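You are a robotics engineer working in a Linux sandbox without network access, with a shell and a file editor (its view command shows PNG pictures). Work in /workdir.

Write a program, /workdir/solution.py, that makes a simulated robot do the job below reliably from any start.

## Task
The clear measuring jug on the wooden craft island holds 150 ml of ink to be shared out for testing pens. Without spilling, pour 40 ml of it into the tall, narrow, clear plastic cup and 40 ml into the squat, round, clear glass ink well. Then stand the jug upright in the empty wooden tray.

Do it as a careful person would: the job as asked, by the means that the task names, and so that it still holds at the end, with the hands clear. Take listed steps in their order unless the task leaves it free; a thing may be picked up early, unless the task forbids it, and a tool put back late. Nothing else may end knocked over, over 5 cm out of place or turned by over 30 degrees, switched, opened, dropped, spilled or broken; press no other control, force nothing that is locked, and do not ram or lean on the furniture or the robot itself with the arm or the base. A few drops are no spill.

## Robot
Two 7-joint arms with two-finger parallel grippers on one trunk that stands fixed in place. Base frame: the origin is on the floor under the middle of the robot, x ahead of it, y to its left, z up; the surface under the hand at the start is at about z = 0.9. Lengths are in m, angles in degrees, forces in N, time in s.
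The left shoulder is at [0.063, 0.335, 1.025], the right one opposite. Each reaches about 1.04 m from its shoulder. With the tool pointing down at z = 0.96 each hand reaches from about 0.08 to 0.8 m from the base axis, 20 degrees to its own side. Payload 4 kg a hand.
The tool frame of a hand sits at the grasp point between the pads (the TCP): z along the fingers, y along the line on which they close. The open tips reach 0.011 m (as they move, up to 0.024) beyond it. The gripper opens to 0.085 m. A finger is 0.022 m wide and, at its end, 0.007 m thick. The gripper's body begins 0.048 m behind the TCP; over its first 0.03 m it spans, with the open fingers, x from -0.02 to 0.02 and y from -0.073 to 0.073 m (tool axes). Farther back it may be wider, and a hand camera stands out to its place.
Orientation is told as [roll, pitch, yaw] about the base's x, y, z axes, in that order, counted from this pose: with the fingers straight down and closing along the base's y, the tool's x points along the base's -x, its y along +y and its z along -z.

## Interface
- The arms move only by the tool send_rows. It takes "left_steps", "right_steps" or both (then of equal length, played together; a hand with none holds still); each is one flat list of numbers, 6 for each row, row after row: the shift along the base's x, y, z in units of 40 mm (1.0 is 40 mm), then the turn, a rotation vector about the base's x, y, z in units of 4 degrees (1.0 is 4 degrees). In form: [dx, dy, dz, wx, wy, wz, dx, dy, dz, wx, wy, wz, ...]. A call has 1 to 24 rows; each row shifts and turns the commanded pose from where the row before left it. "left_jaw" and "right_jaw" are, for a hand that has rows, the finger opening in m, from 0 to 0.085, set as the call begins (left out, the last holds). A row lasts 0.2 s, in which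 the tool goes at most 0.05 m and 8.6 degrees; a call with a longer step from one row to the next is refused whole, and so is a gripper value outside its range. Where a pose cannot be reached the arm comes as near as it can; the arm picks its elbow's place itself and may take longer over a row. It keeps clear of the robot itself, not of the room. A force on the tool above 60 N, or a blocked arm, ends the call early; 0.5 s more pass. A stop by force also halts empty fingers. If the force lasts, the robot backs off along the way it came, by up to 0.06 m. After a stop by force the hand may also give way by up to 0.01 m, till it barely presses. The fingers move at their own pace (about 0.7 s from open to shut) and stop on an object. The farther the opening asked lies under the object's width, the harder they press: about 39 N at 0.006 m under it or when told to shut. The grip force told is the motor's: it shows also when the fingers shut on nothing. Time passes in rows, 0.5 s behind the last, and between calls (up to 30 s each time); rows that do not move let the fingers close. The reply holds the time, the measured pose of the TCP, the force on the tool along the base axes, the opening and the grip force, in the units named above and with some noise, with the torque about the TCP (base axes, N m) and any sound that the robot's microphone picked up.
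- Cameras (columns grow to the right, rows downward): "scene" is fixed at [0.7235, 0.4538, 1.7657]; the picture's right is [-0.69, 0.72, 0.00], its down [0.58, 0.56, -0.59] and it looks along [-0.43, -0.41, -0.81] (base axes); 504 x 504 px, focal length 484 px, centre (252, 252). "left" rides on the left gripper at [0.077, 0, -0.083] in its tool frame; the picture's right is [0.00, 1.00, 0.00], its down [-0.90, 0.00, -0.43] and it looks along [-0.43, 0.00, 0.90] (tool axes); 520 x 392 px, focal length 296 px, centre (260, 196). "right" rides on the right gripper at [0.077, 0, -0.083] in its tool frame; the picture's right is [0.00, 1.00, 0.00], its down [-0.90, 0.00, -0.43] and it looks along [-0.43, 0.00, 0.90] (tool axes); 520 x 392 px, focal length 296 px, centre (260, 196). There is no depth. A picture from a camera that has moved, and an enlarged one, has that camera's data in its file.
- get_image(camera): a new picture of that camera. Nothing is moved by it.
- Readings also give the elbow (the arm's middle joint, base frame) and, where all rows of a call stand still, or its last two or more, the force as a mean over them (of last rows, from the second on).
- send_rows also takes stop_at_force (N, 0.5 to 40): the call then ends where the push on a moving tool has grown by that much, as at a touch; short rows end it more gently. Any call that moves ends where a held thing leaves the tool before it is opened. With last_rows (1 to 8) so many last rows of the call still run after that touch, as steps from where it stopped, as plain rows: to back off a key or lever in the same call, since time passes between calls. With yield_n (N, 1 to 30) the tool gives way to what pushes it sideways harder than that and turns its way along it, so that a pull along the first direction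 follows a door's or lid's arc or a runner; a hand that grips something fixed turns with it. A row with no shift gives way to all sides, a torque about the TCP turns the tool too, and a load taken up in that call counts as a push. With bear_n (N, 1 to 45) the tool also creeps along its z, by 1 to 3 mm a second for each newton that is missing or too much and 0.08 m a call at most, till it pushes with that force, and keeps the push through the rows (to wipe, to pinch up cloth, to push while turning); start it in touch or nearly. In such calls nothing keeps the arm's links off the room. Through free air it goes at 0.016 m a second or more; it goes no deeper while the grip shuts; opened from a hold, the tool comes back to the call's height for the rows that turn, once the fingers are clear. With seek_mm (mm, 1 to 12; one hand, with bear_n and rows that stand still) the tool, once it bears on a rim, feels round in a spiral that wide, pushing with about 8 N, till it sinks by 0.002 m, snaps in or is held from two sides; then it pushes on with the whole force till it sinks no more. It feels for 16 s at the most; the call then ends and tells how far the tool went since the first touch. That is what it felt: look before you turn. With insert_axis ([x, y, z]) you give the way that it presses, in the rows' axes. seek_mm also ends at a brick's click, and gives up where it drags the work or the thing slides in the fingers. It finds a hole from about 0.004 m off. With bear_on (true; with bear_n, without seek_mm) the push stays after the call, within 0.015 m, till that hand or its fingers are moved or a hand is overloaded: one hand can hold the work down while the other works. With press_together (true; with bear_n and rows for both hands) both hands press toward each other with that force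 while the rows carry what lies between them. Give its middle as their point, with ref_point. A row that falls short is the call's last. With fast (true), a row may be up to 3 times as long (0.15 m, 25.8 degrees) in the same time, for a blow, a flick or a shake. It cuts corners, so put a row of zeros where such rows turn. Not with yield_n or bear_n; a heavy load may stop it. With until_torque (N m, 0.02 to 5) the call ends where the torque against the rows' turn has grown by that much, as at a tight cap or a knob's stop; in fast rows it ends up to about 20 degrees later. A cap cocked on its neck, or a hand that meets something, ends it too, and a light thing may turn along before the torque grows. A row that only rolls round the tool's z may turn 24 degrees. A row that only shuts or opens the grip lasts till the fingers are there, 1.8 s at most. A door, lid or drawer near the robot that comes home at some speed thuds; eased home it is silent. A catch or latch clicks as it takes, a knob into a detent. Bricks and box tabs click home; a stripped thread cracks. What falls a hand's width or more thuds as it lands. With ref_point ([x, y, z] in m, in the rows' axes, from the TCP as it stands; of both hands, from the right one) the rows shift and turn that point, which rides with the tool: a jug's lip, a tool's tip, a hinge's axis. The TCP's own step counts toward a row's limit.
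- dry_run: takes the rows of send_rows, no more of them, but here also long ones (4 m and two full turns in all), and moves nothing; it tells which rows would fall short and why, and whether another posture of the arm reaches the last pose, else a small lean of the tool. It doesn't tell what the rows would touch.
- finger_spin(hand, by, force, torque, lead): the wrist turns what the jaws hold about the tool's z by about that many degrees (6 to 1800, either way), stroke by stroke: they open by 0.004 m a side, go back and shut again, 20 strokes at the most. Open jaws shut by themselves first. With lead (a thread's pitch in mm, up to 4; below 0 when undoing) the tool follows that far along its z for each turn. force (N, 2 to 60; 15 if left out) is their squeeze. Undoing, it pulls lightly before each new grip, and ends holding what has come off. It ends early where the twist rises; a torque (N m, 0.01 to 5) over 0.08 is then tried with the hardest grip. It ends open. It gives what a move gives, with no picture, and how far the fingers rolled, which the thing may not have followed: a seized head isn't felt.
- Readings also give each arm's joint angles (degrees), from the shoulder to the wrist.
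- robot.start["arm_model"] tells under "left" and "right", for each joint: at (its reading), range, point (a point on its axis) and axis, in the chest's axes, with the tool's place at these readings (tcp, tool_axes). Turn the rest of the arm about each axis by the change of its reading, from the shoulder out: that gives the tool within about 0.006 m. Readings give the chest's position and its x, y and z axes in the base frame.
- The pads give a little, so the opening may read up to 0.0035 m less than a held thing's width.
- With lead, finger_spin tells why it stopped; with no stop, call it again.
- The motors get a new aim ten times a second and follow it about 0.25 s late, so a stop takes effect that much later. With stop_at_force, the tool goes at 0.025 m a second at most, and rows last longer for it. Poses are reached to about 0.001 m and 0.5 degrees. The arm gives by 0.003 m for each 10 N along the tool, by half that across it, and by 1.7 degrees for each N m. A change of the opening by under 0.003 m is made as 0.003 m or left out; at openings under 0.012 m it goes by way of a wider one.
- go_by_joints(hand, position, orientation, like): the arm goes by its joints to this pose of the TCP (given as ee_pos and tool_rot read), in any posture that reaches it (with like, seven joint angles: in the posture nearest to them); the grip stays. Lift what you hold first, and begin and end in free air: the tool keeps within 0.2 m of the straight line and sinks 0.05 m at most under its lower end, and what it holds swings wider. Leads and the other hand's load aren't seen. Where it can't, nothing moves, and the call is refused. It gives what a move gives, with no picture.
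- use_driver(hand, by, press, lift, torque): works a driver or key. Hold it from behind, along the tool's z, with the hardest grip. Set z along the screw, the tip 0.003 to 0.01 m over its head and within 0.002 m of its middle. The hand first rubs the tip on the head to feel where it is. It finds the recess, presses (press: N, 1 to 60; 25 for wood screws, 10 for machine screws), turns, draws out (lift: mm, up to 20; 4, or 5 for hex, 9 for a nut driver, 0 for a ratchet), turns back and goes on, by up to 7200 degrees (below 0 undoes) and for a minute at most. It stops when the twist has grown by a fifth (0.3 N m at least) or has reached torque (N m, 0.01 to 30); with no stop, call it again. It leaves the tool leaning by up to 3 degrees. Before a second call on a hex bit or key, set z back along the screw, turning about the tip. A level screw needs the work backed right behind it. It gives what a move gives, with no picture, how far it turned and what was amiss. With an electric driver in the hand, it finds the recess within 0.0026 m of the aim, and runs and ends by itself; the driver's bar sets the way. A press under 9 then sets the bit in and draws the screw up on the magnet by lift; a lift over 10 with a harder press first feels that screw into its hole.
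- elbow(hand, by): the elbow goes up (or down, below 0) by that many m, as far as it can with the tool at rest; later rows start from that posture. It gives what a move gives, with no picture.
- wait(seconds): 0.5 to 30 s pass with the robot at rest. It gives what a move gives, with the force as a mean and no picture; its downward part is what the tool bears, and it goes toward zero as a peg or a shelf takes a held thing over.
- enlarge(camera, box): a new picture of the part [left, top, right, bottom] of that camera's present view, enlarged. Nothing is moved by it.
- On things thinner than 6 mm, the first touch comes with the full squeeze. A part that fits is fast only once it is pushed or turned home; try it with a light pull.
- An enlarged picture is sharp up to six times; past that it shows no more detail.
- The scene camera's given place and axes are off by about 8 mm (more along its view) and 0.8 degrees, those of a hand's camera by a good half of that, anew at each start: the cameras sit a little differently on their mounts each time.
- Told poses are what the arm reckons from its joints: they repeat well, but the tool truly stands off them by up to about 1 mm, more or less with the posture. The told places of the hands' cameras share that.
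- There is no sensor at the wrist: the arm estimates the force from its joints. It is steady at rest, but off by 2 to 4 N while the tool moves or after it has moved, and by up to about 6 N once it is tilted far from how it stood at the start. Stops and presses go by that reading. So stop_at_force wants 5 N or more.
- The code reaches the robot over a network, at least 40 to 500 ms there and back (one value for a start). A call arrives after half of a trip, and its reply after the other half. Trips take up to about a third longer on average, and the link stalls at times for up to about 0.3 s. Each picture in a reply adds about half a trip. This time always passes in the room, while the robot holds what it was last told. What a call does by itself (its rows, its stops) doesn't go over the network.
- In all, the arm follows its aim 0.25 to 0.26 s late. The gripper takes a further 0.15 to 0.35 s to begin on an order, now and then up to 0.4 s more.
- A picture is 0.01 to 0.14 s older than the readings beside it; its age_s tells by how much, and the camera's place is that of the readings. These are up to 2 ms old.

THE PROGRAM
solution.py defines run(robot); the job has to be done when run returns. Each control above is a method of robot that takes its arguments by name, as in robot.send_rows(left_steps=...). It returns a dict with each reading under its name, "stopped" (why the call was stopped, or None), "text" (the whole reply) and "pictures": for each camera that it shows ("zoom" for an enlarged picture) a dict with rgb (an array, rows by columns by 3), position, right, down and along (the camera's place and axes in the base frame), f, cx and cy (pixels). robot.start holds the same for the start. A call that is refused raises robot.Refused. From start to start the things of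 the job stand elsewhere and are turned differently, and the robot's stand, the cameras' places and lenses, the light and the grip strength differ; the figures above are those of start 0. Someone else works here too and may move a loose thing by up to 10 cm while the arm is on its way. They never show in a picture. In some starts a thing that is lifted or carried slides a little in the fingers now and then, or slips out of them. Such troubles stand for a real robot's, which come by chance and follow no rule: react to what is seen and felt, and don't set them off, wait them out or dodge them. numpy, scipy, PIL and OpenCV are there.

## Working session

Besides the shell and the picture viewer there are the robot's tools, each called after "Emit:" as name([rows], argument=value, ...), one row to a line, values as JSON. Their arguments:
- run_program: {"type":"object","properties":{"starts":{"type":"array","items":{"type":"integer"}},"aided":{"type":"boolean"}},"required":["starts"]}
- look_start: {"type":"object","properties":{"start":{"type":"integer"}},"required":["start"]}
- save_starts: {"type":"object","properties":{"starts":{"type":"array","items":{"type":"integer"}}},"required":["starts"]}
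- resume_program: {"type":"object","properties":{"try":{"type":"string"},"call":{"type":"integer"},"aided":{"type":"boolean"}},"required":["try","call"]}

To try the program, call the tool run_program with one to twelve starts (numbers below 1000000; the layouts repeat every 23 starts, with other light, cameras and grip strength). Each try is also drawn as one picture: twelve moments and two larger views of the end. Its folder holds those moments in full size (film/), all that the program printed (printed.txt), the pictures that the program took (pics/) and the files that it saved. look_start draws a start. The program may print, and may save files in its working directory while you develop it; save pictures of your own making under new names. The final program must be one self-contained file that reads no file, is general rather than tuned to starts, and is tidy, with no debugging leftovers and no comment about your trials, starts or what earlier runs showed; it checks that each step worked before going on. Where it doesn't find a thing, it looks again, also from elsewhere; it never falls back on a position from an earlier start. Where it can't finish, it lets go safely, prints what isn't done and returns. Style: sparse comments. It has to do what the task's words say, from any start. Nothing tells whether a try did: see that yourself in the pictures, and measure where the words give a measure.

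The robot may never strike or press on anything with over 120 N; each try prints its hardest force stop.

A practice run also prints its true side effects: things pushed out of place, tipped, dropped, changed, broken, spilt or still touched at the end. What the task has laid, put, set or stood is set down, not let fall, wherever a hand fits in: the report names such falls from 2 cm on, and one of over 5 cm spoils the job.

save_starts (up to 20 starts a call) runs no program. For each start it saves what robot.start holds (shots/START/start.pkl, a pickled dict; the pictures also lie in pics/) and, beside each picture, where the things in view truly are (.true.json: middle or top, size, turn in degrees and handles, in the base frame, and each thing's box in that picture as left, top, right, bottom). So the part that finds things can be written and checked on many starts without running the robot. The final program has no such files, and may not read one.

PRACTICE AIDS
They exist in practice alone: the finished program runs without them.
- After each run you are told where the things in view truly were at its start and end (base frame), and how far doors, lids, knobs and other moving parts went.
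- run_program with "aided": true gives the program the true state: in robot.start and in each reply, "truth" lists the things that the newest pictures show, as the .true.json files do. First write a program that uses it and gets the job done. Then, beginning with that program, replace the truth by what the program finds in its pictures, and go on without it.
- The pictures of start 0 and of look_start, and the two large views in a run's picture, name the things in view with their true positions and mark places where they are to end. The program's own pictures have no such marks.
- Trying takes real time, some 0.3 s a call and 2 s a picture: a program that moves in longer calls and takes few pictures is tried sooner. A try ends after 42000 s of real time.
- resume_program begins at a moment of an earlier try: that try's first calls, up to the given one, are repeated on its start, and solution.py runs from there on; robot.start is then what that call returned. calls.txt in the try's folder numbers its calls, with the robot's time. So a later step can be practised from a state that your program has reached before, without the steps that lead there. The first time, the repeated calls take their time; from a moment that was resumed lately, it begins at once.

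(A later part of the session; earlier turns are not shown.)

Emit:
run_program(starts=[4003,4004,4006,4008,4009,4010,4014,4015,4016,4019,4020,4021])

```text
start 4003: the program ran to its end; ended at 253 s after 113 calls; force stops 0; side effects: none; picture: runs/028_start4003/film.png
truly, at the start (base frame, m): measuring jug middle [0.593, 0.257, 0.972], turned -85.0 degrees; pen cup middle [0.387, 0.183, 0.942], turned -120.0 degrees; ink well middle [0.573, -0.069, 0.923], turned -24.0 degrees; finished work tray middle [0.484, -0.22, 0.917], turned 0.0 degrees; paste pump middle [0.503, -0.4, 1.044], slid to -0.0 (shut 0.0, open 0.013); wrapping cloth middle [0.56, 0.57, 0.9], its own corners [[0.399, 0.391, 0.9], [0.739, 0.409, 0.9], [0.721, 0.749, 0.9], [0.381, 0.731, 0.9]], 100% lying open; paste dispenser middle [0.484, -0.4, 0.956], turned 90.0 degrees
truly, at the end (base frame, m): measuring jug middle [0.488, -0.216, 0.98], turned 163.0 degrees; pen cup middle [0.387, 0.183, 0.942], turned -120.0 degrees; ink well middle [0.573, -0.069, 0.923], turned -24.0 degrees; finished work tray middle [0.484, -0.22, 0.917], turned 0.0 degrees; paste pump middle [0.503, -0.4, 1.044], slid to -0.0 (shut 0.0, open 0.013); paste dispenser middle [0.484, -0.4, 0.956], turned 90.0 degrees; paste pot middle [0.584, -0.4, 0.923], turned 0.0 degrees; wrapping cloth middle [0.56, 0.57, 0.9], its own corners [[0.399, 0.391, 0.9], [0.739, 0.409, 0.9], [0.721, 0.749, 0.9], [0.381, 0.731, 0.9]], 100% lying open
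truly, parts that move: paste pump slides from 0 (shut) to 13 (open) mm: -0 at the start, -0 to -0 on the way, -0 at the end
The cup holds 39 ml and the ink well 40 ml.

start 4004: the program ran to its end; ended at 388 s after 149 calls; force stops 0; side effects: none; picture: runs/028_start4004/film.png
truly, at the start (base frame, m): measuring jug middle [0.491, 0.344, 0.972], turned -84.0 degrees; pen cup middle [0.324, -0.164, 0.942], turned -149.0 degrees; ink well middle [0.377, 0.07, 0.923], turned 2.0 degrees; finished work tray middle [0.48, -0.307, 0.917], turned 0.0 degrees; paste pump middle [0.499, -0.487, 1.044], slid to -0.0 (shut 0.0, open 0.013); ink swab middle [0.65, 0.184, 0.904], turned 90.0 degrees; paste dispenser middle [0.48, -0.487, 0.956], turned 90.0 degrees
truly, at the end (base frame, m): measuring jug middle [0.48, -0.308, 0.98], turned 6.0 degrees; pen cup middle [0.324, -0.164, 0.942], turned -150.0 degrees; ink well middle [0.377, 0.07, 0.923], turned 3.0 degrees; finished work tray middle [0.48, -0.307, 0.917], turned 0.0 degrees; paste pump middle [0.499, -0.487, 1.044], slid to -0.0 (shut 0.0, open 0.013); paste dispenser middle [0.48, -0.487, 0.956], turned 90.0 degrees; paste pot middle [0.58, -0.487, 0.923], turned 0.0 degrees; wrapping cloth middle [0.51, 0.62, 0.9], its own corners [[0.349, 0.441, 0.9], [0.689, 0.459, 0.9], [0.671, 0.799, 0.9], [0.331, 0.781, 0.9]], 100% lying open
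truly, parts that move: paste pump slides from 0 (shut) to 13 (open) mm: -0 at the start, -0 to -0 on the way, -0 at the end
The cup holds 38 ml and the ink well 38 ml.

start 4006: the program ran to its end; ended at 302 s after 138 calls; force stops 0; side effects: none; picture: runs/028_start4006/film.png
truly, at the start (base frame, m): measuring jug middle [0.514, 0.24, 0.972], turned -164.0 degrees; pen cup middle [0.36, 0.182, 0.942], turned -48.0 degrees; ink well middle [0.533, 0.078, 0.923], turned 112.0 degrees; finished work tray middle [0.454, -0.15, 0.917], turned 138.0 degrees; wrapping cloth middle [0.51, 0.57, 0.9], its own corners [[0.349, 0.391, 0.9], [0.689, 0.409, 0.9], [0.671, 0.749, 0.9], [0.331, 0.731, 0.9]], 100% lying open; cordless iron heat dial middle [0.465, 0.93, 0.979], turned to 0.0 degrees (shut 0.0, open 270.0); paste dispenser middle [0.48, -0.363, 0.956], turned 90.0 degrees
truly, at the end (base frame, m): measuring jug middle [0.453, -0.151, 0.98], turned 162.0 degrees; pen cup middle [0.36, 0.182, 0.942], turned -48.0 degrees; ink well middle [0.533, 0.078, 0.923], turned 112.0 degrees; finished work tray middle [0.454, -0.15, 0.917], turned 138.0 degrees; paste pump middle [0.499, -0.363, 1.044], slid to -0.0 (shut 0.0, open 0.013); paste dispenser middle [0.48, -0.363, 0.956], turned 90.0 degrees; wrapping cloth middle [0.51, 0.57, 0.9], its own corners [[0.349, 0.391, 0.9], [0.689, 0.409, 0.9], [0.671, 0.749, 0.9], [0.331, 0.731, 0.9]], 100% lying open; paste pot middle [0.58, -0.363, 0.923], turned 0.0 degrees
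truly, parts that move: cordless iron heat dial turns from 0 (shut) to 270 (open) degrees: 0 at the start, 0 to 0 on the way, 0 at the end; paste pump slides from 0 (shut) to 13 (open) mm: -0 at the start, -0 to -0 on the way, -0 at the end
The cup holds 38 ml and the ink well 38 ml.

start 4008: the program ran to its end; ended at 328 s after 148 calls; force stops 0; side effects: none; picture: runs/028_start4008/film.png
truly, at the start (base frame, m): measuring jug middle [0.416, 0.281, 0.972], turned 17.0 degrees; pen cup middle [0.535, 0.158, 0.942], turned 176.0 degrees; ink well middle [0.427, 0.127, 0.923], turned -173.0 degrees; finished work tray middle [0.445, -0.083, 0.917], turned -109.0 degrees; paste pump middle [0.421, -0.4, 1.044], slid to -0.0 (shut 0.0, open 0.013); paste dispenser middle [0.402, -0.4, 0.956], turned 90.0 degrees; wrapping cloth middle [0.51, 0.57, 0.9], its own corners [[0.349, 0.391, 0.9], [0.689, 0.409, 0.9], [0.671, 0.749, 0.9], [0.331, 0.731, 0.9]], 100% lying open; paste pot middle [0.502, -0.4, 0.923], turned 0.0 degrees
truly, at the end (base frame, m): measuring jug middle [0.444, -0.083, 0.98], turned 24.0 degrees; pen cup middle [0.535, 0.158, 0.942], turned 176.0 degrees; ink well middle [0.427, 0.127, 0.923], turned -173.0 degrees; finished work tray middle [0.445, -0.083, 0.917], turned -109.0 degrees; paste pump middle [0.421, -0.4, 1.044], slid to -0.0 (shut 0.0, open 0.013); paste dispenser middle [0.402, -0.4, 0.956], turned 90.0 degrees; paste pot middle [0.502, -0.4, 0.923], turned 0.0 degrees; wrapping cloth middle [0.51, 0.57, 0.9], its own corners [[0.349, 0.391, 0.9], [0.689, 0.409, 0.9], [0.671, 0.749, 0.9], [0.331, 0.731, 0.9]], 100% lying open
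truly, parts that move: paste pump slides from 0 (shut) to 13 (open) mm: -0 at the start, -0 to -0 on the way, -0 at the end; cordless iron heat dial turns from 0 (shut) to 270 (open) degrees: 0 at the start, 0 to 0 on the way, 0 at the end
The cup holds 38 ml and the ink well 39 ml.

start 4009: the program ran to its end; ended at 291 s after 125 calls; force stops 0; side effects: none; picture: runs/028_start4009/film.png
truly, at the start (base frame, m): measuring jug middle [0.517, 0.251, 0.972], turned 121.0 degrees; pen cup middle [0.449, 0.044, 0.942], turned -160.0 degrees; ink well middle [0.597, 0.088, 0.923], turned -72.0 degrees; finished work tray middle [0.528, -0.176, 0.917], turned -48.0 degrees; paste pump middle [0.52, -0.4, 1.044], slid to -0.0 (shut 0.0, open 0.013); paste dispenser middle [0.501, -0.4, 0.956], turned 90.0 degrees
truly, at the end (base frame, m): measuring jug middle [0.533, -0.178, 0.98], turned 75.0 degrees; pen cup middle [0.449, 0.044, 0.942], turned -160.0 degrees; ink well middle [0.597, 0.088, 0.923], turned -72.0 degrees; finished work tray middle [0.528, -0.176, 0.917], turned -48.0 degrees; paste pump middle [0.52, -0.4, 1.044], slid to -0.0 (shut 0.0, open 0.013); paste dispenser middle [0.501, -0.4, 0.956], turned 90.0 degrees; paste pot middle [0.601, -0.4, 0.923], turned 0.0 degrees; wrapping cloth middle [0.56, 0.57, 0.9], its own corners [[0.399, 0.391, 0.9], [0.739, 0.409, 0.9], [0.721, 0.749, 0.9], [0.381, 0.731, 0.9]], 100% lying open
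truly, parts that move: paste pump slides from 0 (shut) to 13 (open) mm: -0 at the start, -0 to -0 on the way, -0 at the end
Planning anew: the ink well cannot be watched there.
The cup holds 41 ml and the ink well 39 ml.

start 4010: the program ran to its end; ended at 449 s after 173 calls; force stops 0; side effects: none; picture: runs/028_start4010/film.png
truly, at the start (base frame, m): measuring jug middle [0.503, 0.285, 0.972], turned 89.0 degrees; pen cup middle [0.406, 0.109, 0.942], turned 153.0 degrees; ink well middle [0.526, 0.129, 0.923], turned -138.0 degrees; finished work tray middle [0.387, -0.098, 0.917], turned 160.0 degrees; paste pump middle [0.449, -0.36, 1.044], slid to -0.0 (shut 0.0, open 0.013); wrapping cloth middle [0.46, 0.57, 0.9], its own corners [[0.299, 0.391, 0.9], [0.639, 0.409, 0.9], [0.621, 0.749, 0.9], [0.281, 0.731, 0.9]], 100% lying open; paste dispenser middle [0.43, -0.36, 0.956], turned 90.0 degrees; swatch card middle [0.65, -0.01, 0.901], turned 0.0 degrees; cordless iron heat dial middle [0.415, 0.93, 0.979], turned to 0.0 degrees (shut 0.0, open 270.0); ink swab middle [0.6, 0.134, 0.904], turned 90.0 degrees; cordless iron middle [0.4, 0.93, 0.976], turned 0.0 degrees; paste pot middle [0.53, -0.36, 0.923], turned 0.0 degrees
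truly, at the end (base frame, m): measuring jug middle [0.385, -0.097, 0.98], turned -36.0 degrees; pen cup middle [0.406, 0.109, 0.942], turned 153.0 degrees; ink well middle [0.526, 0.129, 0.923], turned -138.0 degrees; finished work tray middle [0.387, -0.098, 0.917], turned 161.0 degrees; paste pump middle [0.449, -0.36, 1.044], slid to -0.0 (shut 0.0, open 0.013); paste dispenser middle [0.43, -0.36, 0.956], turned 90.0 degrees; paste pot middle [0.53, -0.36, 0.923], turned 0.0 degrees; wrapping cloth middle [0.46, 0.57, 0.9], its own corners [[0.299, 0.391, 0.9], [0.639, 0.409, 0.9], [0.621, 0.749, 0.9], [0.281, 0.731, 0.9]], 100% lying open
truly, parts that move: paste pump slides from 0 (shut) to 13 (open) mm: -0 at the start, -0 to -0 on the way, -0 at the end; cordless iron heat dial turns from 0 (shut) to 270 (open) degrees: 0 at the start, 0 to 0 on the way, 0 at the end
Planning anew: the cup is 0.356 m from where it was.
The cup holds 39 ml and the ink well 39 ml.

start 4014: the program ran to its end; ended at 282 s after 115 calls; force stops 0; side effects: none; picture: runs/028_start4014/film.png
truly, at the start (base frame, m): measuring jug middle [0.493, 0.234, 0.972], turned 124.0 degrees; pen cup middle [0.586, 0.076, 0.942], turned -16.0 degrees; ink well middle [0.398, -0.036, 0.923], turned -133.0 degrees; finished work tray middle [0.461, -0.275, 0.917], turned -85.0 degrees
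truly, at the end (base frame, m): measuring jug middle [0.469, -0.275, 0.98], turned 164.0 degrees; pen cup middle [0.586, 0.076, 0.942], turned -16.0 degrees; ink well middle [0.398, -0.036, 0.923], turned -133.0 degrees; finished work tray middle [0.461, -0.275, 0.917], turned -85.0 degrees; paste pump middle [0.549, -0.471, 1.044], slid to -0.0 (shut 0.0, open 0.013); paste dispenser middle [0.53, -0.471, 0.956], turned 90.0 degrees; wrapping cloth middle [0.56, 0.52, 0.9], its own corners [[0.399, 0.341, 0.9], [0.739, 0.359, 0.9], [0.721, 0.699, 0.9], [0.381, 0.681, 0.9]], 100% lying open; paste pot middle [0.63, -0.471, 0.923], turned 0.0 degrees
truly, parts that move: paste pump slides from 0 (shut) to 13 (open) mm: -0 at the start, -0 to -0 on the way, -0 at the end
Planning anew: the ink well cannot be watched there.
The cup holds 41 ml and the ink well 38 ml.

start 4015: the program ran to its end; ended at 382 s after 160 calls; force stops 0; side effects: none; picture: runs/028_start4015/film.png
truly, at the start (base frame, m): measuring jug middle [0.537, 0.186, 0.972], turned 13.0 degrees; pen cup middle [0.447, 0.054, 0.942], turned -29.0 degrees; ink well middle [0.576, -0.136, 0.923], turned 67.0 degrees; finished work tray middle [0.521, -0.318, 0.917], turned -180.0 degrees; paste pump middle [0.499, -0.496, 1.044], slid to -0.0 (shut 0.0, open 0.013); ink swab middle [0.65, 0.084, 0.904], turned 90.0 degrees; paste dispenser middle [0.48, -0.496, 0.956], turned 90.0 degrees
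truly, at the end (base frame, m): measuring jug middle [0.526, -0.314, 0.98], turned 47.0 degrees; pen cup middle [0.447, 0.054, 0.942], turned -29.0 degrees; ink well middle [0.576, -0.136, 0.923], turned 67.0 degrees; finished work tray middle [0.521, -0.318, 0.917], turned -180.0 degrees; paste pump middle [0.499, -0.496, 1.044], slid to -0.0 (shut 0.0, open 0.013); paste dispenser middle [0.48, -0.496, 0.956], turned 90.0 degrees; wrapping cloth middle [0.51, 0.52, 0.9], its own corners [[0.349, 0.341, 0.9], [0.689, 0.359, 0.9], [0.671, 0.699, 0.9], [0.331, 0.681, 0.9]], 100% lying open; paste pot middle [0.58, -0.496, 0.923], turned 0.0 degrees
truly, parts that move: paste pump slides from 0 (shut) to 13 (open) mm: -0 at the start, -0 to -0 on the way, -0 at the end
Planning anew: the jug has slid in the fingers.
The cup holds 40 ml and the ink well 39 ml.

start 4016: the program ran to its end; ended at 237 s after 113 calls; force stops 0; side effects: none; picture: runs/028_start4016/film.png
truly, at the start (base frame, m): measuring jug middle [0.404, 0.3, 0.972], turned -171.0 degrees; pen cup middle [0.493, 0.167, 0.942], turned 47.0 degrees; ink well middle [0.556, 0.042, 0.923], turned -133.0 degrees; finished work tray middle [0.39, -0.149, 0.917], turned -5.0 degrees; paste dispenser middle [0.376, -0.35, 0.956], turned 90.0 degrees; paste pot middle [0.476, -0.35, 0.923], turned 0.0 degrees; ink swab middle [0.6, 0.184, 0.904], turned 90.0 degrees; swatch card middle [0.65, 0.04, 0.901], turned 0.0 degrees
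truly, at the end (base frame, m): measuring jug middle [0.391, -0.149, 0.98], turned 168.0 degrees; pen cup middle [0.493, 0.167, 0.942], turned 47.0 degrees; ink well middle [0.556, 0.042, 0.923], turned -133.0 degrees; finished work tray middle [0.39, -0.149, 0.917], turned -5.0 degrees; paste pump middle [0.395, -0.35, 1.044], slid to -0.0 (shut 0.0, open 0.013); paste dispenser middle [0.376, -0.35, 0.956], turned 90.0 degrees; paste pot middle [0.476, -0.35, 0.923], turned 0.0 degrees; wrapping cloth middle [0.46, 0.62, 0.9], its own corners [[0.299, 0.441, 0.9], [0.639, 0.459, 0.9], [0.621, 0.799, 0.9], [0.281, 0.781, 0.9]], 100% lying open
truly, parts that move: paste pump slides from 0 (shut) to 13 (open) mm: -0 at the start, -0 to -0 on the way, -0 at the end
The cup holds 38 ml and the ink well 39 ml.

start 4019: the program ran to its end; ended at 286 s after 113 calls; force stops 0; side effects: none; picture: runs/028_start4019/film.png
truly, at the start (base frame, m): measuring jug middle [0.508, 0.142, 0.972], turned 140.0 degrees; pen cup middle [0.48, -0.001, 0.942], turned -95.0 degrees; ink well middle [0.33, 0.121, 0.923], turned 67.0 degrees; finished work tray middle [0.42, -0.22, 0.917], turned 0.0 degrees; paste pump middle [0.439, -0.4, 1.044], slid to -0.0 (shut 0.0, open 0.013); paste dispenser middle [0.42, -0.4, 0.956], turned 90.0 degrees; paste pot middle [0.52, -0.4, 0.923], turned 0.0 degrees; ink swab middle [0.65, 0.134, 0.904], turned 90.0 degrees
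truly, at the end (base frame, m): measuring jug middle [0.419, -0.226, 0.98], turned -26.0 degrees; pen cup middle [0.48, -0.001, 0.942], turned -95.0 degrees; ink well middle [0.33, 0.121, 0.923], turned 67.0 degrees; finished work tray middle [0.42, -0.22, 0.917], turned 0.0 degrees; paste pump middle [0.439, -0.4, 1.044], slid to -0.0 (shut 0.0, open 0.013); paste dispenser middle [0.42, -0.4, 0.956], turned 90.0 degrees; paste pot middle [0.52, -0.4, 0.923], turned 0.0 degrees; wrapping cloth middle [0.51, 0.57, 0.9], its own corners [[0.349, 0.391, 0.9], [0.689, 0.409, 0.9], [0.671, 0.749, 0.9], [0.331, 0.731, 0.9]], 100% lying open
truly, parts that move: paste pump slides from 0 (shut) to 13 (open) mm: -0 at the start, -0 to -0 on the way, -0 at the end
The cup holds 41 ml and the ink well 39 ml.

start 4020: the program ran to its end; ended at 266 s after 112 calls; force stops 0; side effects: none; picture: runs/028_start4020/film.png
truly, at the start (base frame, m): measuring jug middle [0.446, 0.232, 0.972], turned 149.0 degrees; pen cup middle [0.625, 0.18, 0.942], turned 97.0 degrees; ink well middle [0.377, -0.001, 0.923], turned -121.0 degrees; finished work tray middle [0.554, -0.121, 0.917], turned 100.0 degrees; paste pump middle [0.549, -0.361, 1.044], slid to -0.0 (shut 0.0, open 0.013); paste dispenser middle [0.53, -0.361, 0.956], turned 90.0 degrees
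truly, at the end (base frame, m): measuring jug middle [0.565, -0.118, 0.98], turned -179.0 degrees; pen cup middle [0.625, 0.18, 0.942], turned 97.0 degrees; ink well middle [0.377, -0.001, 0.923], turned -121.0 degrees; finished work tray middle [0.554, -0.121, 0.917], turned 100.0 degrees; paste pump middle [0.549, -0.361, 1.044], slid to -0.0 (shut 0.0, open 0.013); paste dispenser middle [0.53, -0.361, 0.956], turned 90.0 degrees; wrapping cloth middle [0.56, 0.57, 0.9], its own corners [[0.399, 0.391, 0.9], [0.739, 0.409, 0.9], [0.721, 0.749, 0.9], [0.381, 0.731, 0.9]], 100% lying open
truly, parts that move: paste pump slides from 0 (shut) to 13 (open) mm: -0 at the start, -0 to -0 on the way, -0 at the end
The cup holds 41 ml and the ink well 40 ml.

start 4021: the program ran to its end; ended at 397 s after 164 calls; force stops 0; side effects: none; picture: runs/028_start4021/film.png
truly, at the start (base frame, m): measuring jug middle [0.385, 0.212, 0.972], turned -36.0 degrees; pen cup middle [0.331, 0.051, 0.942], turned -107.0 degrees; ink well middle [0.557, 0.066, 0.923], turned 106.0 degrees; finished work tray middle [0.477, -0.17, 0.917], turned 28.0 degrees; ink swab middle [0.65, 0.134, 0.904], turned 90.0 degrees
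truly, at the end (base frame, m): measuring jug middle [0.482, -0.174, 0.98], turned 20.0 degrees; pen cup middle [0.331, 0.051, 0.942], turned -107.0 degrees; ink well middle [0.557, 0.066, 0.923], turned 107.0 degrees; finished work tray middle [0.477, -0.17, 0.917], turned 28.0 degrees; paste pump middle [0.499, -0.485, 1.044], slid to -0.0 (shut 0.0, open 0.013); paste dispenser middle [0.48, -0.485, 0.956], turned 90.0 degrees; paste pot middle [0.58, -0.485, 0.923], turned 0.0 degrees; wrapping cloth middle [0.51, 0.57, 0.9], its own corners [[0.349, 0.391, 0.9], [0.689, 0.409, 0.9], [0.671, 0.749, 0.9], [0.331, 0.731, 0.9]], 100% lying open
truly, parts that move: paste pump slides from 0 (shut) to 13 (open) mm: -0 at the start, -0 to -0 on the way, -0 at the end
Planning anew: the jug is 0.002 m from where it was.
The cup holds 39 ml and the ink well 39 ml.
```

```bash
cd /workdir && sed -n 560,1170p solution.py
```

```text
    def back(self, pixels, z):
        ray = np.concatenate([(pixels - self.centre) / self.f, np.ones_like(pixels[..., :1])], -1) @ self.axes.T
        return self.eye + ray * (z - self.eye[2]) / ray[..., 2:]

    def scale(self, point):
        """Pixels to the metre at a point."""
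        return self.f / max((point - self.eye) @ self.axes[:, 2], 0.01)

    def shows(self, pixels, margin=2):
        """Whether the pixels are in the picture and clear of the fingers."""
        x, y = np.moveaxis((pixels - self.centre) / self.f, -1, 0)
        inside = (pixels > margin) & (pixels < np.array(self.rgb.shape[1::-1]) - 1 - margin)
        clear = (np.abs(x) > 0.16) & (y < 0.23 + 0.6 * np.abs(x)) if self.shut else np.abs(x) < 0.27
        return inside.all(-1) & ((y < 0.11) | clear)


def sample(image, pixels):
    pixels = np.asarray(pixels, np.float32)
    flat = pixels.reshape(-1, pixels.shape[-2], 2)
    values = cv2.remap(image, flat, None, cv2.INTER_LINEAR, borderMode=cv2.BORDER_REPLICATE)
    return values.reshape(pixels.shape[:-1] + image.shape[2:])


def blur(image, sigma):
    return cv2.GaussianBlur(image, (0, 0), sigma)


def grid(xs, ys, z=TABLE):
    return np.stack(np.broadcast_arrays(xs[:, None], ys[None, :], z), -1)


def grain_matches(a, b, search):
    """Cells of one flattened picture of the table and the cells of another that show the same grain."""
    (image_a, seen_a), (image_b, seen_b) = a, b
    half, pairs = 15, []
    reach = half + search
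    for i, j in np.argwhere((seen_a & seen_b)[::16, ::16]) * 16:
        if min(i, j, image_a.shape[0] - 1 - i, image_a.shape[1] - 1 - j) < reach:
            continue
        score = cv2.matchTemplate(image_b[i - reach:i + reach + 1, j - reach:j + reach + 1],
                                  image_a[i - half:i + half + 1, j - half:j + half + 1], cv2.TM_CCOEFF_NORMED)
        _, best, _, (x, y) = cv2.minMaxLoc(score)
        if best < 0.75 or not (0 < x < 2 * search and 0 < y < 2 * search):
            continue
        c = score[y - 1:y + 2, x - 1:x + 2]
        mixed = (c[2, 2] + c[0, 0] - c[2, 0] - c[0, 2]) / 4
        curve = np.array([[c[2, 1] + c[0, 1] - 2 * best, mixed], [mixed, c[1, 2] + c[1, 0] - 2 * best]])
        if np.linalg.eigvalsh(curve)[1] < -0.01:
            nudge = -np.linalg.solve(curve, [c[2, 1] - c[0, 1], c[1, 2] - c[1, 0]]) / 2
            pairs.append([[i, j], np.array([i + y, j + x]) - search + np.clip(nudge, -1, 1)])
    return np.array(pairs, float)


def calibrate(views, mounts):
    """Correct the mounts until all views agree on the table's grain; gives the disagreement left."""
    cell, corner = 0.0015, np.array([0.2, -0.55])
    table = grid(corner[0] + cell * np.arange(440), corner[1] + cell * np.arange(760))
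    spread = np.tile([0.004, 0.004, 0.008, 0.008, 0.008, 0.008], len(mounts))

    def flatten(view):
        pixels, grey = view.project(table), view.log.mean(2)
        flat = sample(grey, pixels)
        seen = view.shows(pixels) & (flat > np.log(55)) & (unit(view.eye - table)[..., 2] > 0.4)
        return blur(flat, 0.9) - blur(flat, 4), ndimage.minimum_filter(seen, 33)

    def misfit(x):
        for mount, values in zip(mounts, (x * spread).reshape(-1, 6)):
            mount[:] = values
        gaps = [(a.back(in_a, TABLE) - b.back(in_b, TABLE))[:, :2].ravel() for a, b, in_a, in_b in matches]
        return np.concatenate(gaps + [x * 0.0005]) / 0.0005

    for search in (16, 5, 3):
        flats, matches = [flatten(view) for view in views], []
        for i, a in enumerate(views):
            for j, b in enumerate(views[:i]):
                pairs = grain_matches(flats[i], flats[j], search)
                if len(pairs) > 3:
                    points = np.dstack([corner + cell * pairs, np.full(pairs.shape[:2], TABLE)])
                    matches.append((a, b, a.project(points[:, 0]), b.project(points[:, 1])))
        if sum(len(match[2]) for match in matches) < 60:
            return np.inf
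        fit = least_squares(misfit, np.concatenate(mounts) / spread, loss="soft_l1" if search > 5 else "cauchy")
        left = np.median(np.abs(misfit(fit.x))) * 0.0005
    return left


# ---------------------------------------------------------------- fitting shapes to pictures
# A cue turns colour profiles (place on the outline, outward step, log RGB) into evidence of at most 1.

TINT = np.float32([-0.78, 1.0, -0.25])  # cancels the grain; clear things come out higher than wood


def inkiness(log):
    """About 0.3 on the ink, 0 on grey and blue, below 0 on wood."""
    return (log[..., 0] + log[..., 2]) / 2 - log[..., 1]


def slope(profiles, order=1):
    along = ndimage.uniform_filter1d(profiles, 3, axis=0)
    return ndimage.gaussian_filter1d(along, 2, axis=1, order=order) * 5 ** order


def soft(x, scale):
    return x / (np.abs(x) + scale)


def tint_cue(profiles):
    tint, shade = -slope(profiles @ TINT), -slope(profiles[..., 0])
    return soft(tint, 0.025) * np.exp(-(tint / 0.17) ** 2 - ((shade + 0.12) / 0.3) ** 2)


def veil_cue(profiles):
    """Like tint_cue, but before a dark ground a clear wall shows as a light veil."""
    shade = profiles.mean(-1)
    dark = np.clip((4.25 - ndimage.uniform_filter1d(shade, 9, axis=1)) / 0.3, 0, 1)
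    return tint_cue(profiles) * (1 - dark) + dark * soft(-slope(shade), 0.15)


def ink_cue(profiles):
    glint = np.clip((profiles.min(-1) - 4.9) / 0.3, 0, 1)
    inky = np.clip(inkiness(profiles), -0.2, 0.3) - 0.15 * profiles[..., 1]
    return soft(-slope(inky * (1 - glint) - 0.45 * glint), 0.2)


def red_cue(profiles):
    return soft(-slope(inkiness(profiles), 2), 0.15)


def band_cue(profiles):
    return soft(-slope(profiles.mean(-1), 2), 0.3)


def dark_cue(profiles):
    return soft(slope(profiles.mean(-1), 2), 0.15)


def line_cue(profiles):
    strength = soft(np.abs(slope(profiles.mean(-1), 2)), 0.15)
    strength = ndimage.gaussian_filter1d(strength, 1.5, axis=1)
    return 2 * (strength - ndimage.uniform_filter1d(strength, 25, axis=1))


def trace(view, corners, lines):
    """Places along a shape's lines, or along its outline if it has none: (from, to, share, outward)."""
    pixels = view.project(corners)
    if lines is None:
        hull = cv2.convexHull(pixels.astype(np.float32), returnPoints=False)[:, 0]
        lines = np.c_[hull, np.roll(hull, -1)]
    span = pixels[lines[:, 1]] - pixels[lines[:, 0]]
    length = np.linalg.norm(span, axis=1) + 1e-9
    ends = np.cumsum(length)
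    at = np.linspace(0, ends[-1], int(np.clip(ends[-1] / 2, 8, 200)), endpoint=False)
    k = np.searchsorted(ends, at, side="right")
    share = (1 - (ends[k] - at) / length[k])[:, None]
    return lines[k, 0], lines[k, 1], share, span[k, ::-1] * [1, -1] / length[k, None]


def evidence(view, part, values, spread, fineness):
    """A cue's strength across a part's outline, and how far each value shifts that outline."""
    shape, lines, cue = part
    corners = shape(values)
    a, b, share, outward = trace(view, corners, lines)

    def places(corners):
        pixels = view.project(corners)
        return pixels[a] * (1 - share) + pixels[b] * share

    here = places(corners)
    step = max(0.5, fineness * view.scale(corners.mean(0)) / 2)
    shifts = np.stack([((places(shape(values + 0.05 * nudge)) - here) * outward).sum(1) / (0.05 * step)
                       for nudge in np.diag(spread)], 1)
    reach = int(min(3 * np.linalg.norm(shifts, axis=1).max(), 70)) + 14
    pixels = here[:, None] + outward[:, None] * step * np.arange(-reach, reach + 1)[:, None]
    strength = cue(sample(view.log, pixels)) * view.shows(pixels)
    seen = view.shows(here) & ((corners[a] - view.eye) @ view.axes[:, 2] > 0.03)
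    return strength[seen], shifts[seen], max(seen.mean(), min(seen.sum() / 80, 1)) * (seen.sum() > 5)


def fit(parts, views, guess, spread, finenesses, prior=0.0, start=None):
    """The values near guess at which the parts match the views best, and the match.

    A part is (shape, lines, cue), and may name after these the only views that it is sought in."""
    random = np.random.default_rng(0)
    guess, spread = np.asarray(guess, float), np.asarray(spread, float)
    values, width, match = guess if start is None else start, spread, 0.0
    for fineness in finenesses:
        found = [evidence(view, part[:3], values, width, fineness)
                 for view in views for part in parts if len(part) < 4 or view in part[3]]
        found = [item for item in found if item[2] > 0.25]
        if not found:
            return guess, 0.0
        middle, cover = np.zeros(len(guess)), np.eye(len(guess))
        for _ in range(6 + len(guess)):
            tries = np.vstack([middle, random.multivariate_normal(middle, cover, 15 * len(guess) ** 2)])
            scores = 0
            for strength, shifts, weight in found:
                at = np.clip(tries @ shifts.T + strength.shape[1] // 2, 0, strength.shape[1] - 1.001)
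                rows, low = np.arange(len(strength)), at.astype(int)
                between = strength[rows, low] * (low + 1 - at) + strength[rows, low + 1] * (at - low)
                scores = scores + weight * between.mean(1)
            scores = scores / (sum(item[2] for item in found) + 0.3 * len(parts))
            scores -= prior * (((values + tries * width - guess) / spread) ** 2).sum(1)
            best = tries[np.argsort(-scores)[:len(tries) // 10]]
            cover = 0.3 * cover + 0.7 * (best - middle).T @ (best - middle) / len(best)
            middle, match = best.mean(0), scores.max()
        values, width = values + middle * width, width * 0.4
    return values, match


def strongest(fits):
    return max(fits, key=lambda item: item[1])[0]


# ---------------------------------------------------------------- the jug and its ink

CIRCLE = heading(np.arange(48) * np.pi / 24)
SQUARE = np.array([[1, 1, 0], [-1, 1, 0], [-1, -1, 0], [1, -1, 0]], float)
AROUND = np.arange(72) * np.pi / 36
SPOUT = np.exp(-((AROUND - np.pi) / 0.294) ** 2)[:, None]
FLOOR, BORE, TAPER = 0.0035, 0.0474, 0.072
MARK_HEIGHTS = np.array([0.021, 0.037, 0.0524, 0.0674, 0.0815, 0.0954, 0.1086, 0.1215])
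MARK_SPANS = np.tile([[247.5, 257.5], [247.5, 265]], (4, 1))  # degrees from the handle


def loop(count):
    return np.c_[np.arange(count), np.roll(np.arange(count), -1)]


def handle_piece(*sections):
    """Corners of an oval tube; a section is (x, z, slant, size)."""
    a, b, _ = CIRCLE[::3].T
    return np.vstack([[x, 0, z] + size * np.c_[0.0052 * a * np.cos(slant), 0.011 * b, 0.0052 * a * np.sin(slant)]
                      for x, z, slant, size in sections])


def on_wall(degrees, z):
    return heading(rad(degrees)) * (0.0512 + 0.0608 * z)[..., None] + UP * z[..., None]


RIM = heading(AROUND) * (0.0588 + 0.0124 * SPOUT) + UP * (0.145 - 0.001 * SPOUT)
MARKS = on_wall(MARK_SPANS, MARK_HEIGHTS[:, None]).reshape(-1, 3)
HANDLE_BAR = handle_piece((0.093, 0.0305, 0, 0.5), (0.093, 0.0355, 0, 1), (0.0958, 0.118, 0, 1))
HANDLE_TOP = handle_piece((0.06, YOKE[2], 1.57, 1.02), (0.08, YOKE[2], 1.57, 1.02))
HANDLE_BEND = np.vstack([HANDLE_TOP, handle_piece((0.091, 0.13, 0.79, 1), (0.0958, 0.118, 0, 1))])
JUG_LINES = [(RIM, loop(72), line_cue), (MARKS, np.arange(16).reshape(8, 2), red_cue)]


def amount_under(tilt, level):
    """How much the tilted jug holds up to a level, counted from its origin."""
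    z = np.linspace(FLOOR, 0.145, 142, endpoint=False) + 0.0005
    tilt, level, radius = np.asarray(tilt)[..., None], np.asarray(level)[..., None], BORE + TAPER * z
    c = np.clip((z * np.cos(tilt) - level) / (radius * np.maximum(np.sin(tilt), 0.01)), -1, 1)
    return 1000 * (radius ** 2 * (np.arccos(c) - c * np.sqrt(1 - c * c))).sum(-1)


def ink_in_jug(up, amount):
    """Corners of the ink in the jug's frame, in which up is the vertical."""
    slant, levels = max(np.hypot(up[0], up[1]), 1e-6), np.linspace(-0.05, 0.04, 46)
    level = np.interp(amount, amount_under(np.arcsin(slant), levels), levels)
    arc = np.linspace(-1, 1, 32) * np.arccos(np.clip((FLOOR * up[2] - level) / (slant * BORE), -1, 1))
    z = (level + slant * BORE * np.cos(arc)) / (up[2] - slant * TAPER * np.cos(arc))
    z = np.r_[np.clip(z, FLOOR, 0.145), np.full(32, FLOOR)][:, None]
    return np.tile(heading(arc + np.arctan2(-up[1], -up[0])), (2, 1)) * (BORE + TAPER * z) + UP * z


def slid(grasp, slide):
    """The hold after the jug has shifted along its y and z, rolled between the pads and twisted about its handle."""
    back = (spin([1, 0, 0], slide[2]) @ spin(UP, slide[3])).T
    return Hold(BAR + back @ (grasp.p - BAR - [0, slide[0], slide[1]]), back @ grasp.R)


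def measure_slide(views, grasp, tool, slide, amount):
    """From the holder's view and any other: how far the jug has slid since the grasp, what it holds, and the match."""
    def shape(corners):
        def posed(values):
            hold = slid(grasp, values)
            axes = tool[1] @ hold.R.T
            inside = ink_in_jug(axes[2], values[4])[corners] if isinstance(corners, slice) else corners
            return tool[0] + (inside - hold.p) @ axes.T
        return posed

    lines = [(shape(corners), lines, cue) for corners, lines, cue in JUG_LINES] + [(shape(slice(64)), None, ink_cue)]
    handle = [(shape(HANDLE_TOP), None, cue, views[:1]) for cue in (line_cue, dark_cue)]
    parts = 2 * lines + [(shape(slice(32)), None, ink_cue)] + handle
    guess, spread = np.r_[slide * [1, 0, 1, 1], amount], np.array([0.005, 0.001, 0.08, 0.03, 6])
    starts = [guess] + [np.r_[slide[0] + y, 0, slide[2] + roll, twist, amount]
                        for y in (-0.005, 0.008) for roll, twist in ((-0.12, -0.035), (0.12, 0.045))]
    found = [fit(parts, views, guess, spread, (0.004, 0.002, 0.001), 0.002, start) for start in starts]
    values, match = fit(parts, views, strongest(found), spread * 0.3, (0.001, 0.0006), 0.001)
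    return values[:4], values[4], match


def dose_tilts(top):
    """The jug's tilt row by row: up to top, a moment there, and back."""
    return READY_TILT + (top - READY_TILT) * np.r_[eased(10), 1, 1, 1 - eased(7)]


class Doser:
    """Chooses how far to tip the jug, and learns from each dose how high the ink must stand over the lip to run."""

    tops = rad(np.arange(64, 83, 0.05))
    heads = np.arange(0.002, 0.015, 0.0001)

    def __init__(self):
        tilts = rad(np.arange(50, 84))
        rooms = amount_under(tilts, LIP[0] * np.sin(tilts) + LIP[2] * np.cos(tilts) + self.heads[:, None])
        swings = np.transpose([np.interp(np.arange(5, 16, 0.25), range(19), dose_tilts(top)) for top in self.tops])
        self.rooms = np.stack([np.interp(swings, tilts, room) for room in rooms], 1)
        self.belief = np.exp(-0.5 * ((self.heads - 0.0081) / 0.0007) ** 2)

    def flows(self, amount):
        """What leaves the jug for each head and each top: the lip acts as a weir."""
        left = amount
        for room in self.rooms:
            left = left - 0.00038 * np.maximum(left - room, 0) ** 2
        return amount - left

    def doubt(self, spread):
        self.belief = ndimage.gaussian_filter1d(self.belief, spread / 0.0001, mode="constant")

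    def choose(self, amount, missing):
        """The top tilt for the next dose; the last dose is kept small, as small ones come out truer."""
        share = np.cumsum(self.belief) / self.belief.sum()
        most, likely = self.flows(amount)[np.searchsorted(share, [0.1, 0.5])]
        wanted = missing if missing < 15 else min(missing - 9, 19)
        return self.tops[max(np.count_nonzero((most <= missing + 3) & (likely <= wanted)) - 1, 0)]

    def learn(self, amount, top, poured):
        flows = self.flows(amount)[:, np.searchsorted(self.tops, top)]
        self.belief = self.belief / self.belief.sum() * (1 + ((flows - poured) / 2) ** 2) ** -3
        self.doubt(0.0002)


# ---------------------------------------------------------------- finding the things

CELL = 0.004
REGION = grid(np.arange(0.16, 0.82, CELL), np.arange(-0.54, 0.54, CELL))


def placed(points, values):
    return points @ spin(UP, values[2]).T + [values[0], values[1], TABLE]


def seen_from_all(views, look, heights):
    """The mean of look(view) over each upright line of REGION."""
    total, count = 0, 1.0
    for view in views:
        image = look(view).astype(np.float32)
        for height in heights:
            pixels = view.project(REGION + height * UP)
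            shown = view.shows(pixels)
            total, count = total + sample(image, pixels) * shown, count + shown
    return (total / count).astype(np.float32)


def stands_out(score, inside, around):
    return cv2.filter2D(score, -1, (inside / inside.sum() - around / around.sum()).astype(np.float32))


def peaks(score, allowed, count):
    top = (score == ndimage.maximum_filter(score, 7)) & allowed & (score > 0)
    return REGION[top][np.argsort(-score[top])[:count], :2]


def clear_look(view):
    """High where a pixel is wood seen through something clear."""
    log = blur(view.log, 1.2)
    size = max(2, int(0.009 * view.f / (view.eye[2] - TABLE)))
    small = ndimage.median_filter(log[::size, ::size], (15, 15, 1))
    change = log - cv2.resize(small, None, fx=size, fy=size)[:log.shape[0], :log.shape[1]]
    likely = (np.abs(change[..., 0] + 0.15) < 0.35) & (change @ TINT < 0.16) & (log[..., 0] > log[..., 2] + 0.1)
    return np.where(likely, np.clip(change @ TINT / 0.04, -0.5, 1), -0.2)


def inky_look(view):
    return np.clip((inkiness(blur(view.log, 1)) - 0.05) / 0.15, 0, 1)


def warmth(view):
    """About 1 on wood, 0 on white and grey, below 0 on blue."""
    rgb = cv2.medianBlur(view.rgb, 9) + np.float32(12)
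    ratio = np.log(rgb[..., 0] / rgb[..., 2])
    return ratio / max(np.percentile(ratio, 70), 0.3)


def pale_look(view):
    warm = warmth(view)
    return (warm < 0.55) & (ndimage.minimum_filter(warm, 15) > -0.35) & (view.rgb.mean(2) > 60)


def clutter(views, known):
    """Posts over the pale things that stand up from the table."""
    tall = ndimage.binary_opening(seen_from_all(views, pale_look, [0.02, 0.05, 0.08]) > 0.55, iterations=4)
    tall &= (post_gap(REGION, known) > 0.025) & (REGION[..., 0] > 0.25)
    return [(x, y, 0.045, TABLE + 0.17) for x, y, _ in REGION[::8, ::8][tall[::8, ::8]]]


def plain_look(view):
    """High on wood that has no grain."""
    grey, log = view.log.mean(2), blur(view.log, 2)
    rough = blur(np.abs(blur(grey, 1) - blur(grey, 3.5)), 2.5)
    return np.where(log[..., 0] - log[..., 2] > 0.2, np.clip(1.5 - rough / 0.008, -1, 1), -0.5)


class Thing:
    """Something on the table; values are its x, y and yaw, base is the height of what it stands on.

    A search must reach the match least, a check at close range the match sure."""

    values, found, base, doubts = None, None, 0.0, 0

    @property
    def place(self):
        return np.r_[self.values[:2], TABLE + self.base]

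    def is_at(self, values):
        return self.values is not None and np.linalg.norm(values[:2] - self.values[:2]) < 0.0075

    def shapes(self, parts):
        return [(lambda values, corners=corners: placed(corners + self.base * UP, values), lines, cue)
                for corners, lines, cue in parts]

    def match(self, parts, views, guess, spread, finenesses, prior=0.0):
        return fit(self.shapes(parts), views, guess, spread, finenesses, prior)

    def best(self, parts, views, guesses, spread, prior=0.0):
        found = [self.match(parts, views, guess, spread, (0.003, 0.0015), prior) for guess in guesses]
        if not found:
            return None, 0.0
        return self.match(parts, views, strongest(found), np.multiply(spread, 0.5), (0.0015, 0.0008))

    def search(self, views, allowed):
        """The best place for the thing among the allowed cells of REGION, and its match."""
        return self.best(self.outline, views, self.guesses(views, allowed), self.spread)

    def check(self, views):
        return self.match(self.details, views, self.values, [0.002, 0.002, 0.06], (0.0012, 0.0006), 0.003)

    def crowding(self, states, posts):
        """Above 0 where the jug comes near any other thing; above 1 too near."""
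        own = self.posts()
        return (0.035 - jug_gap(states, [post for post in posts if post not in own]).min(1)) / 0.025


class Jug(Thing):
    name, least, sure, spread = "jug", 0.25, 0.16, (0.005, 0.005, 0.01)
    lines = JUG_LINES + [(piece, None, cue) for piece in (HANDLE_BAR, HANDLE_BEND) for cue in (line_cue, tint_cue)]
    amount, faced = FULL, False  # faced: the handle has been seen since the jug last moved

    @property
    def outline(self):
        return [(ink_in_jug(UP, self.amount), None, ink_cue)]

    details = outline

    def guesses(self, views, allowed):
        distance = np.hypot(*np.mgrid[-18:19, -18:19]) * CELL
        score = stands_out(seen_from_all(views, inky_look, [0.015]), distance < 0.046, np.abs(distance - 0.064) < 0.008)
        yaw = 0 if self.values is None else self.values[2]
        return [[*place, yaw] for place in peaks(score - 0.2, allowed, 3)]

    def glimpsed(self, view):
        """Whether its ink shows where it should, if only at the edge of the view."""
        return self.match(self.outline, [view], self.values, [0.002, 0.002, 0.03], (0.002, 0.001), 0.003)[1] > 0.11

    def face(self, views):
        """The jug's values with the handle's true direction, and the match."""
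        guesses = [[*self.values[:2], yaw] for yaw in rad(np.arange(0, 360, 15))]
        return self.best(self.lines, views, guesses, (0.003, 0.003, 0.1), 0.004)

    def posts(self):
        top = self.place[2] + 0.145
        return [(*self.place[:2], 0.072, top), (*placed(np.array([0.09, 0, 0]), self.values)[:2], 0.015, top)]


class Vessel(Thing):
    """Forms are the ways its ink may lie: (gap to the wall, height of the meniscus)."""

    sure, spread = 0.135, (0.005, 0.005, 0.4)
    lip_gap, hover = 0.0085, CARRY_HEIGHT

    def __init__(self):
        self.amount, self.doses, self.depth = 0.0, 0, 0.0
        self.barred = []  # the jug's yaws at which the pouring cannot be watched

    def guesses(self, views, allowed):
        if self.amount:
            score = seen_from_all(views, inky_look, [self.depth / 2])
        else:
            score = seen_from_all(views, clear_look, self.height * np.array([0.15, 0.5, 0.85]))
        return [[*place, yaw] for place in peaks(blur(score, 2.2) - blur(score, 9), allowed, 5) for yaw in self.yaws]

    def posts(self):
        return [(*self.place[:2], 0.03, TABLE + self.height)]

    @property
    def outside(self):
        return np.vstack([self.section * self.foot, self.section * self.rim + self.height * UP])

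    @property
    def outline(self):
        return [(self.ink(self.depth), None, ink_cue) if self.amount else (self.outside, None, veil_cue)]

    @property
    def details(self):
        outside, inside = self.outside, self.ink(self.height - self.floor)
        rim = (outside + inside)[len(self.section):] / 2
        return [(outside, None, veil_cue), (outside, None, line_cue), (rim, loop(len(rim)), line_cue),
                (inside, None, veil_cue)]

    def ink(self, depth, gap=0.0):
        return np.vstack([self.section * (self.bore + self.taper * z - gap) + UP * (self.floor + z)
                          for z in (0, depth)])

    def read(self, view):
        """The ink's depth, the vessel's values, and how clearly the ink shows."""
        def ink(gap):
            return [(lambda values: placed(self.ink(values[3], gap), values), None, ink_cue)]

        parts, spread = ink(0) + ink(0.0012) + self.shapes(self.details[:3]), np.array([0.0015, 0.0015, 0.04, 0.003])
        found = [fit(parts, [view], [*self.values, depth], spread, (0.002, 0.001), prior=0.002)
                 for depth in np.arange(0.003, self.height - 0.008, 0.006)]
        values = fit(parts, [view], strongest(found), spread / 2, (0.0008, 0.0005, 0.0003))[0]
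        match = fit(ink(0), [view], values, spread / 3, (0.0015,), 0.01)[1]
        found = [(*fit(ink(gap), [view], values, spread / 4, (0.0006, 0.0004), 0.01), gap, meniscus)
                 for gap, meniscus in self.forms]
        values, _, _, meniscus = max(found, key=lambda item: item[1] - 55 * item[2])  # a blurred edge passes for a gap
        return max(values[3] - meniscus, 0), values[:3], match

    def check(self, views):
        """Once there is ink to be seen, it tells the place, and its amount is read as well."""
        if self.doses:
            depth, values, match = self.read(views[0])
            if match > 0.17 and (depth > self.depth - 0.003 or self.doubts):
                self.depth, self.amount = depth, 1e6 * self.area * (self.bore + self.taper * depth / 2) ** 2 * depth
                return values, match
        return (self.values, 0.0) if self.amount else super().check(views)

    def visit(self, arm, hold, yaw, posts):
        """The jug's states while it pours at each yaw, and how near they come to other things."""
        states = pouring(self, yaw[:, None], np.r_[READY_TILT, rad([62, 72, self.last_tilt]), READY_TILT])
        barred = (np.abs(wrap(yaw[:, None] - self.barred)) < 0.45).any(1)
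        return states, np.where(barred, 1, self.crowding(states, posts))


class Cup(Vessel):
    name, least, yaws = "cup", 0.24, (0, 0.8)
    height, foot, rim, set_back, last_tilt = 0.085, 0.0196, 0.0196, 0.0138, 76
    section, area, floor, bore, taper = SQUARE, 4, 0.003, 0.0173, 0
    forms = [(0, 0.0024), (0.0012, 0.0003)]


class Well(Vessel):
    name, least, yaws = "ink well", 0.3, (0,)
    height, foot, rim, set_back, last_tilt = 0.045, 0.026, 0.0296, 0.018, 80
    section, area, floor, bore, taper = CIRCLE, np.pi, 0.0035, 0.023, 0.085
    forms = [(0, 0.0017)]


class Tray(Thing):
    name, least, sure, spread = "tray", 0.3, 0.25, (0.007, 0.007, 0.06)
    hover, floor, half = 0.055, 0.008, np.array([0.13, 0.1, 0])
    outline = details = [(SQUARE * (half - [0.005, 0.005, 0]) + 0.034 * UP, loop(4), band_cue)]

    def guesses(self, views, allowed):
        plain, yaws, scores = seen_from_all(views, plain_look, [self.floor]), rad(np.arange(0, 180, 4)), []
        for yaw in yaws:
            cells = np.abs(grid(*[np.arange(-48, 49) * CELL] * 2, 0) @ spin(UP, yaw))
            out = (cells - self.half)[..., :2].max(-1)
            scores.append(stands_out(plain, out < -0.022, np.abs(out - 0.008) < 0.02))
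        scores = np.array(scores) * allowed
        k, i, j = np.unravel_index(scores.argmax(), scores.shape)
        return [[*REGION[i, j, :2], yaws[k]]] if scores.max() > 0.4 else []

    def posts(self):
        spots = grid(np.linspace(-0.1, 0.1, 5), np.linspace(-0.07, 0.07, 4), 0).reshape(-1, 3)
        return [(x, y, 0.04, TABLE + 0.035) for x, y, _ in placed(spots, self.values)]

    def visit(self, arm, hold, yaw, posts):
        """The jug standing in the tray at each yaw: in the middle, or nearer the arm if that is too far."""
        axes, home = spin(UP, self.values[2]), arm.homeward(*hold.tool(standing(self.place, yaw)))
        want = unit(home) * [1, 1, 0] @ axes * np.maximum(np.linalg.norm(home, axis=1, keepdims=True) - 0.68, 0)
        handle, room = 0.09 * heading(yaw - self.values[2]), self.half + [-0.022, -0.022, 1]
        low, high = np.minimum(-0.053, handle - 0.015), np.maximum(0.053, handle + 0.015)
        foot = np.clip(want - 0.15 * handle, -room - low, room - high)
        states = standing(self.place + foot @ axes.T + self.floor * UP, yaw)[:, None]
        return states, self.crowding(states, posts)

    def holds(self, jug):
        return (np.abs((jug.place - self.place) @ spin(UP, self.values[2])) < self.half - [0.05, 0.05, -1]).all()


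class Spot(Thing):
    """A free place on the table where the jug can be put down and taken anew."""

    name, hover, floor = "free spot", 0.055, 0.0

    def __init__(self, place):
        self.values = np.r_[place[:2], 0]

    def posts(self):
        return []

    def visit(self, arm, hold, yaw, posts):
        states = standing(self.place, yaw)[:, None]
        return states, self.crowding(states, posts)


# ---------------------------------------------------------------- the job
```

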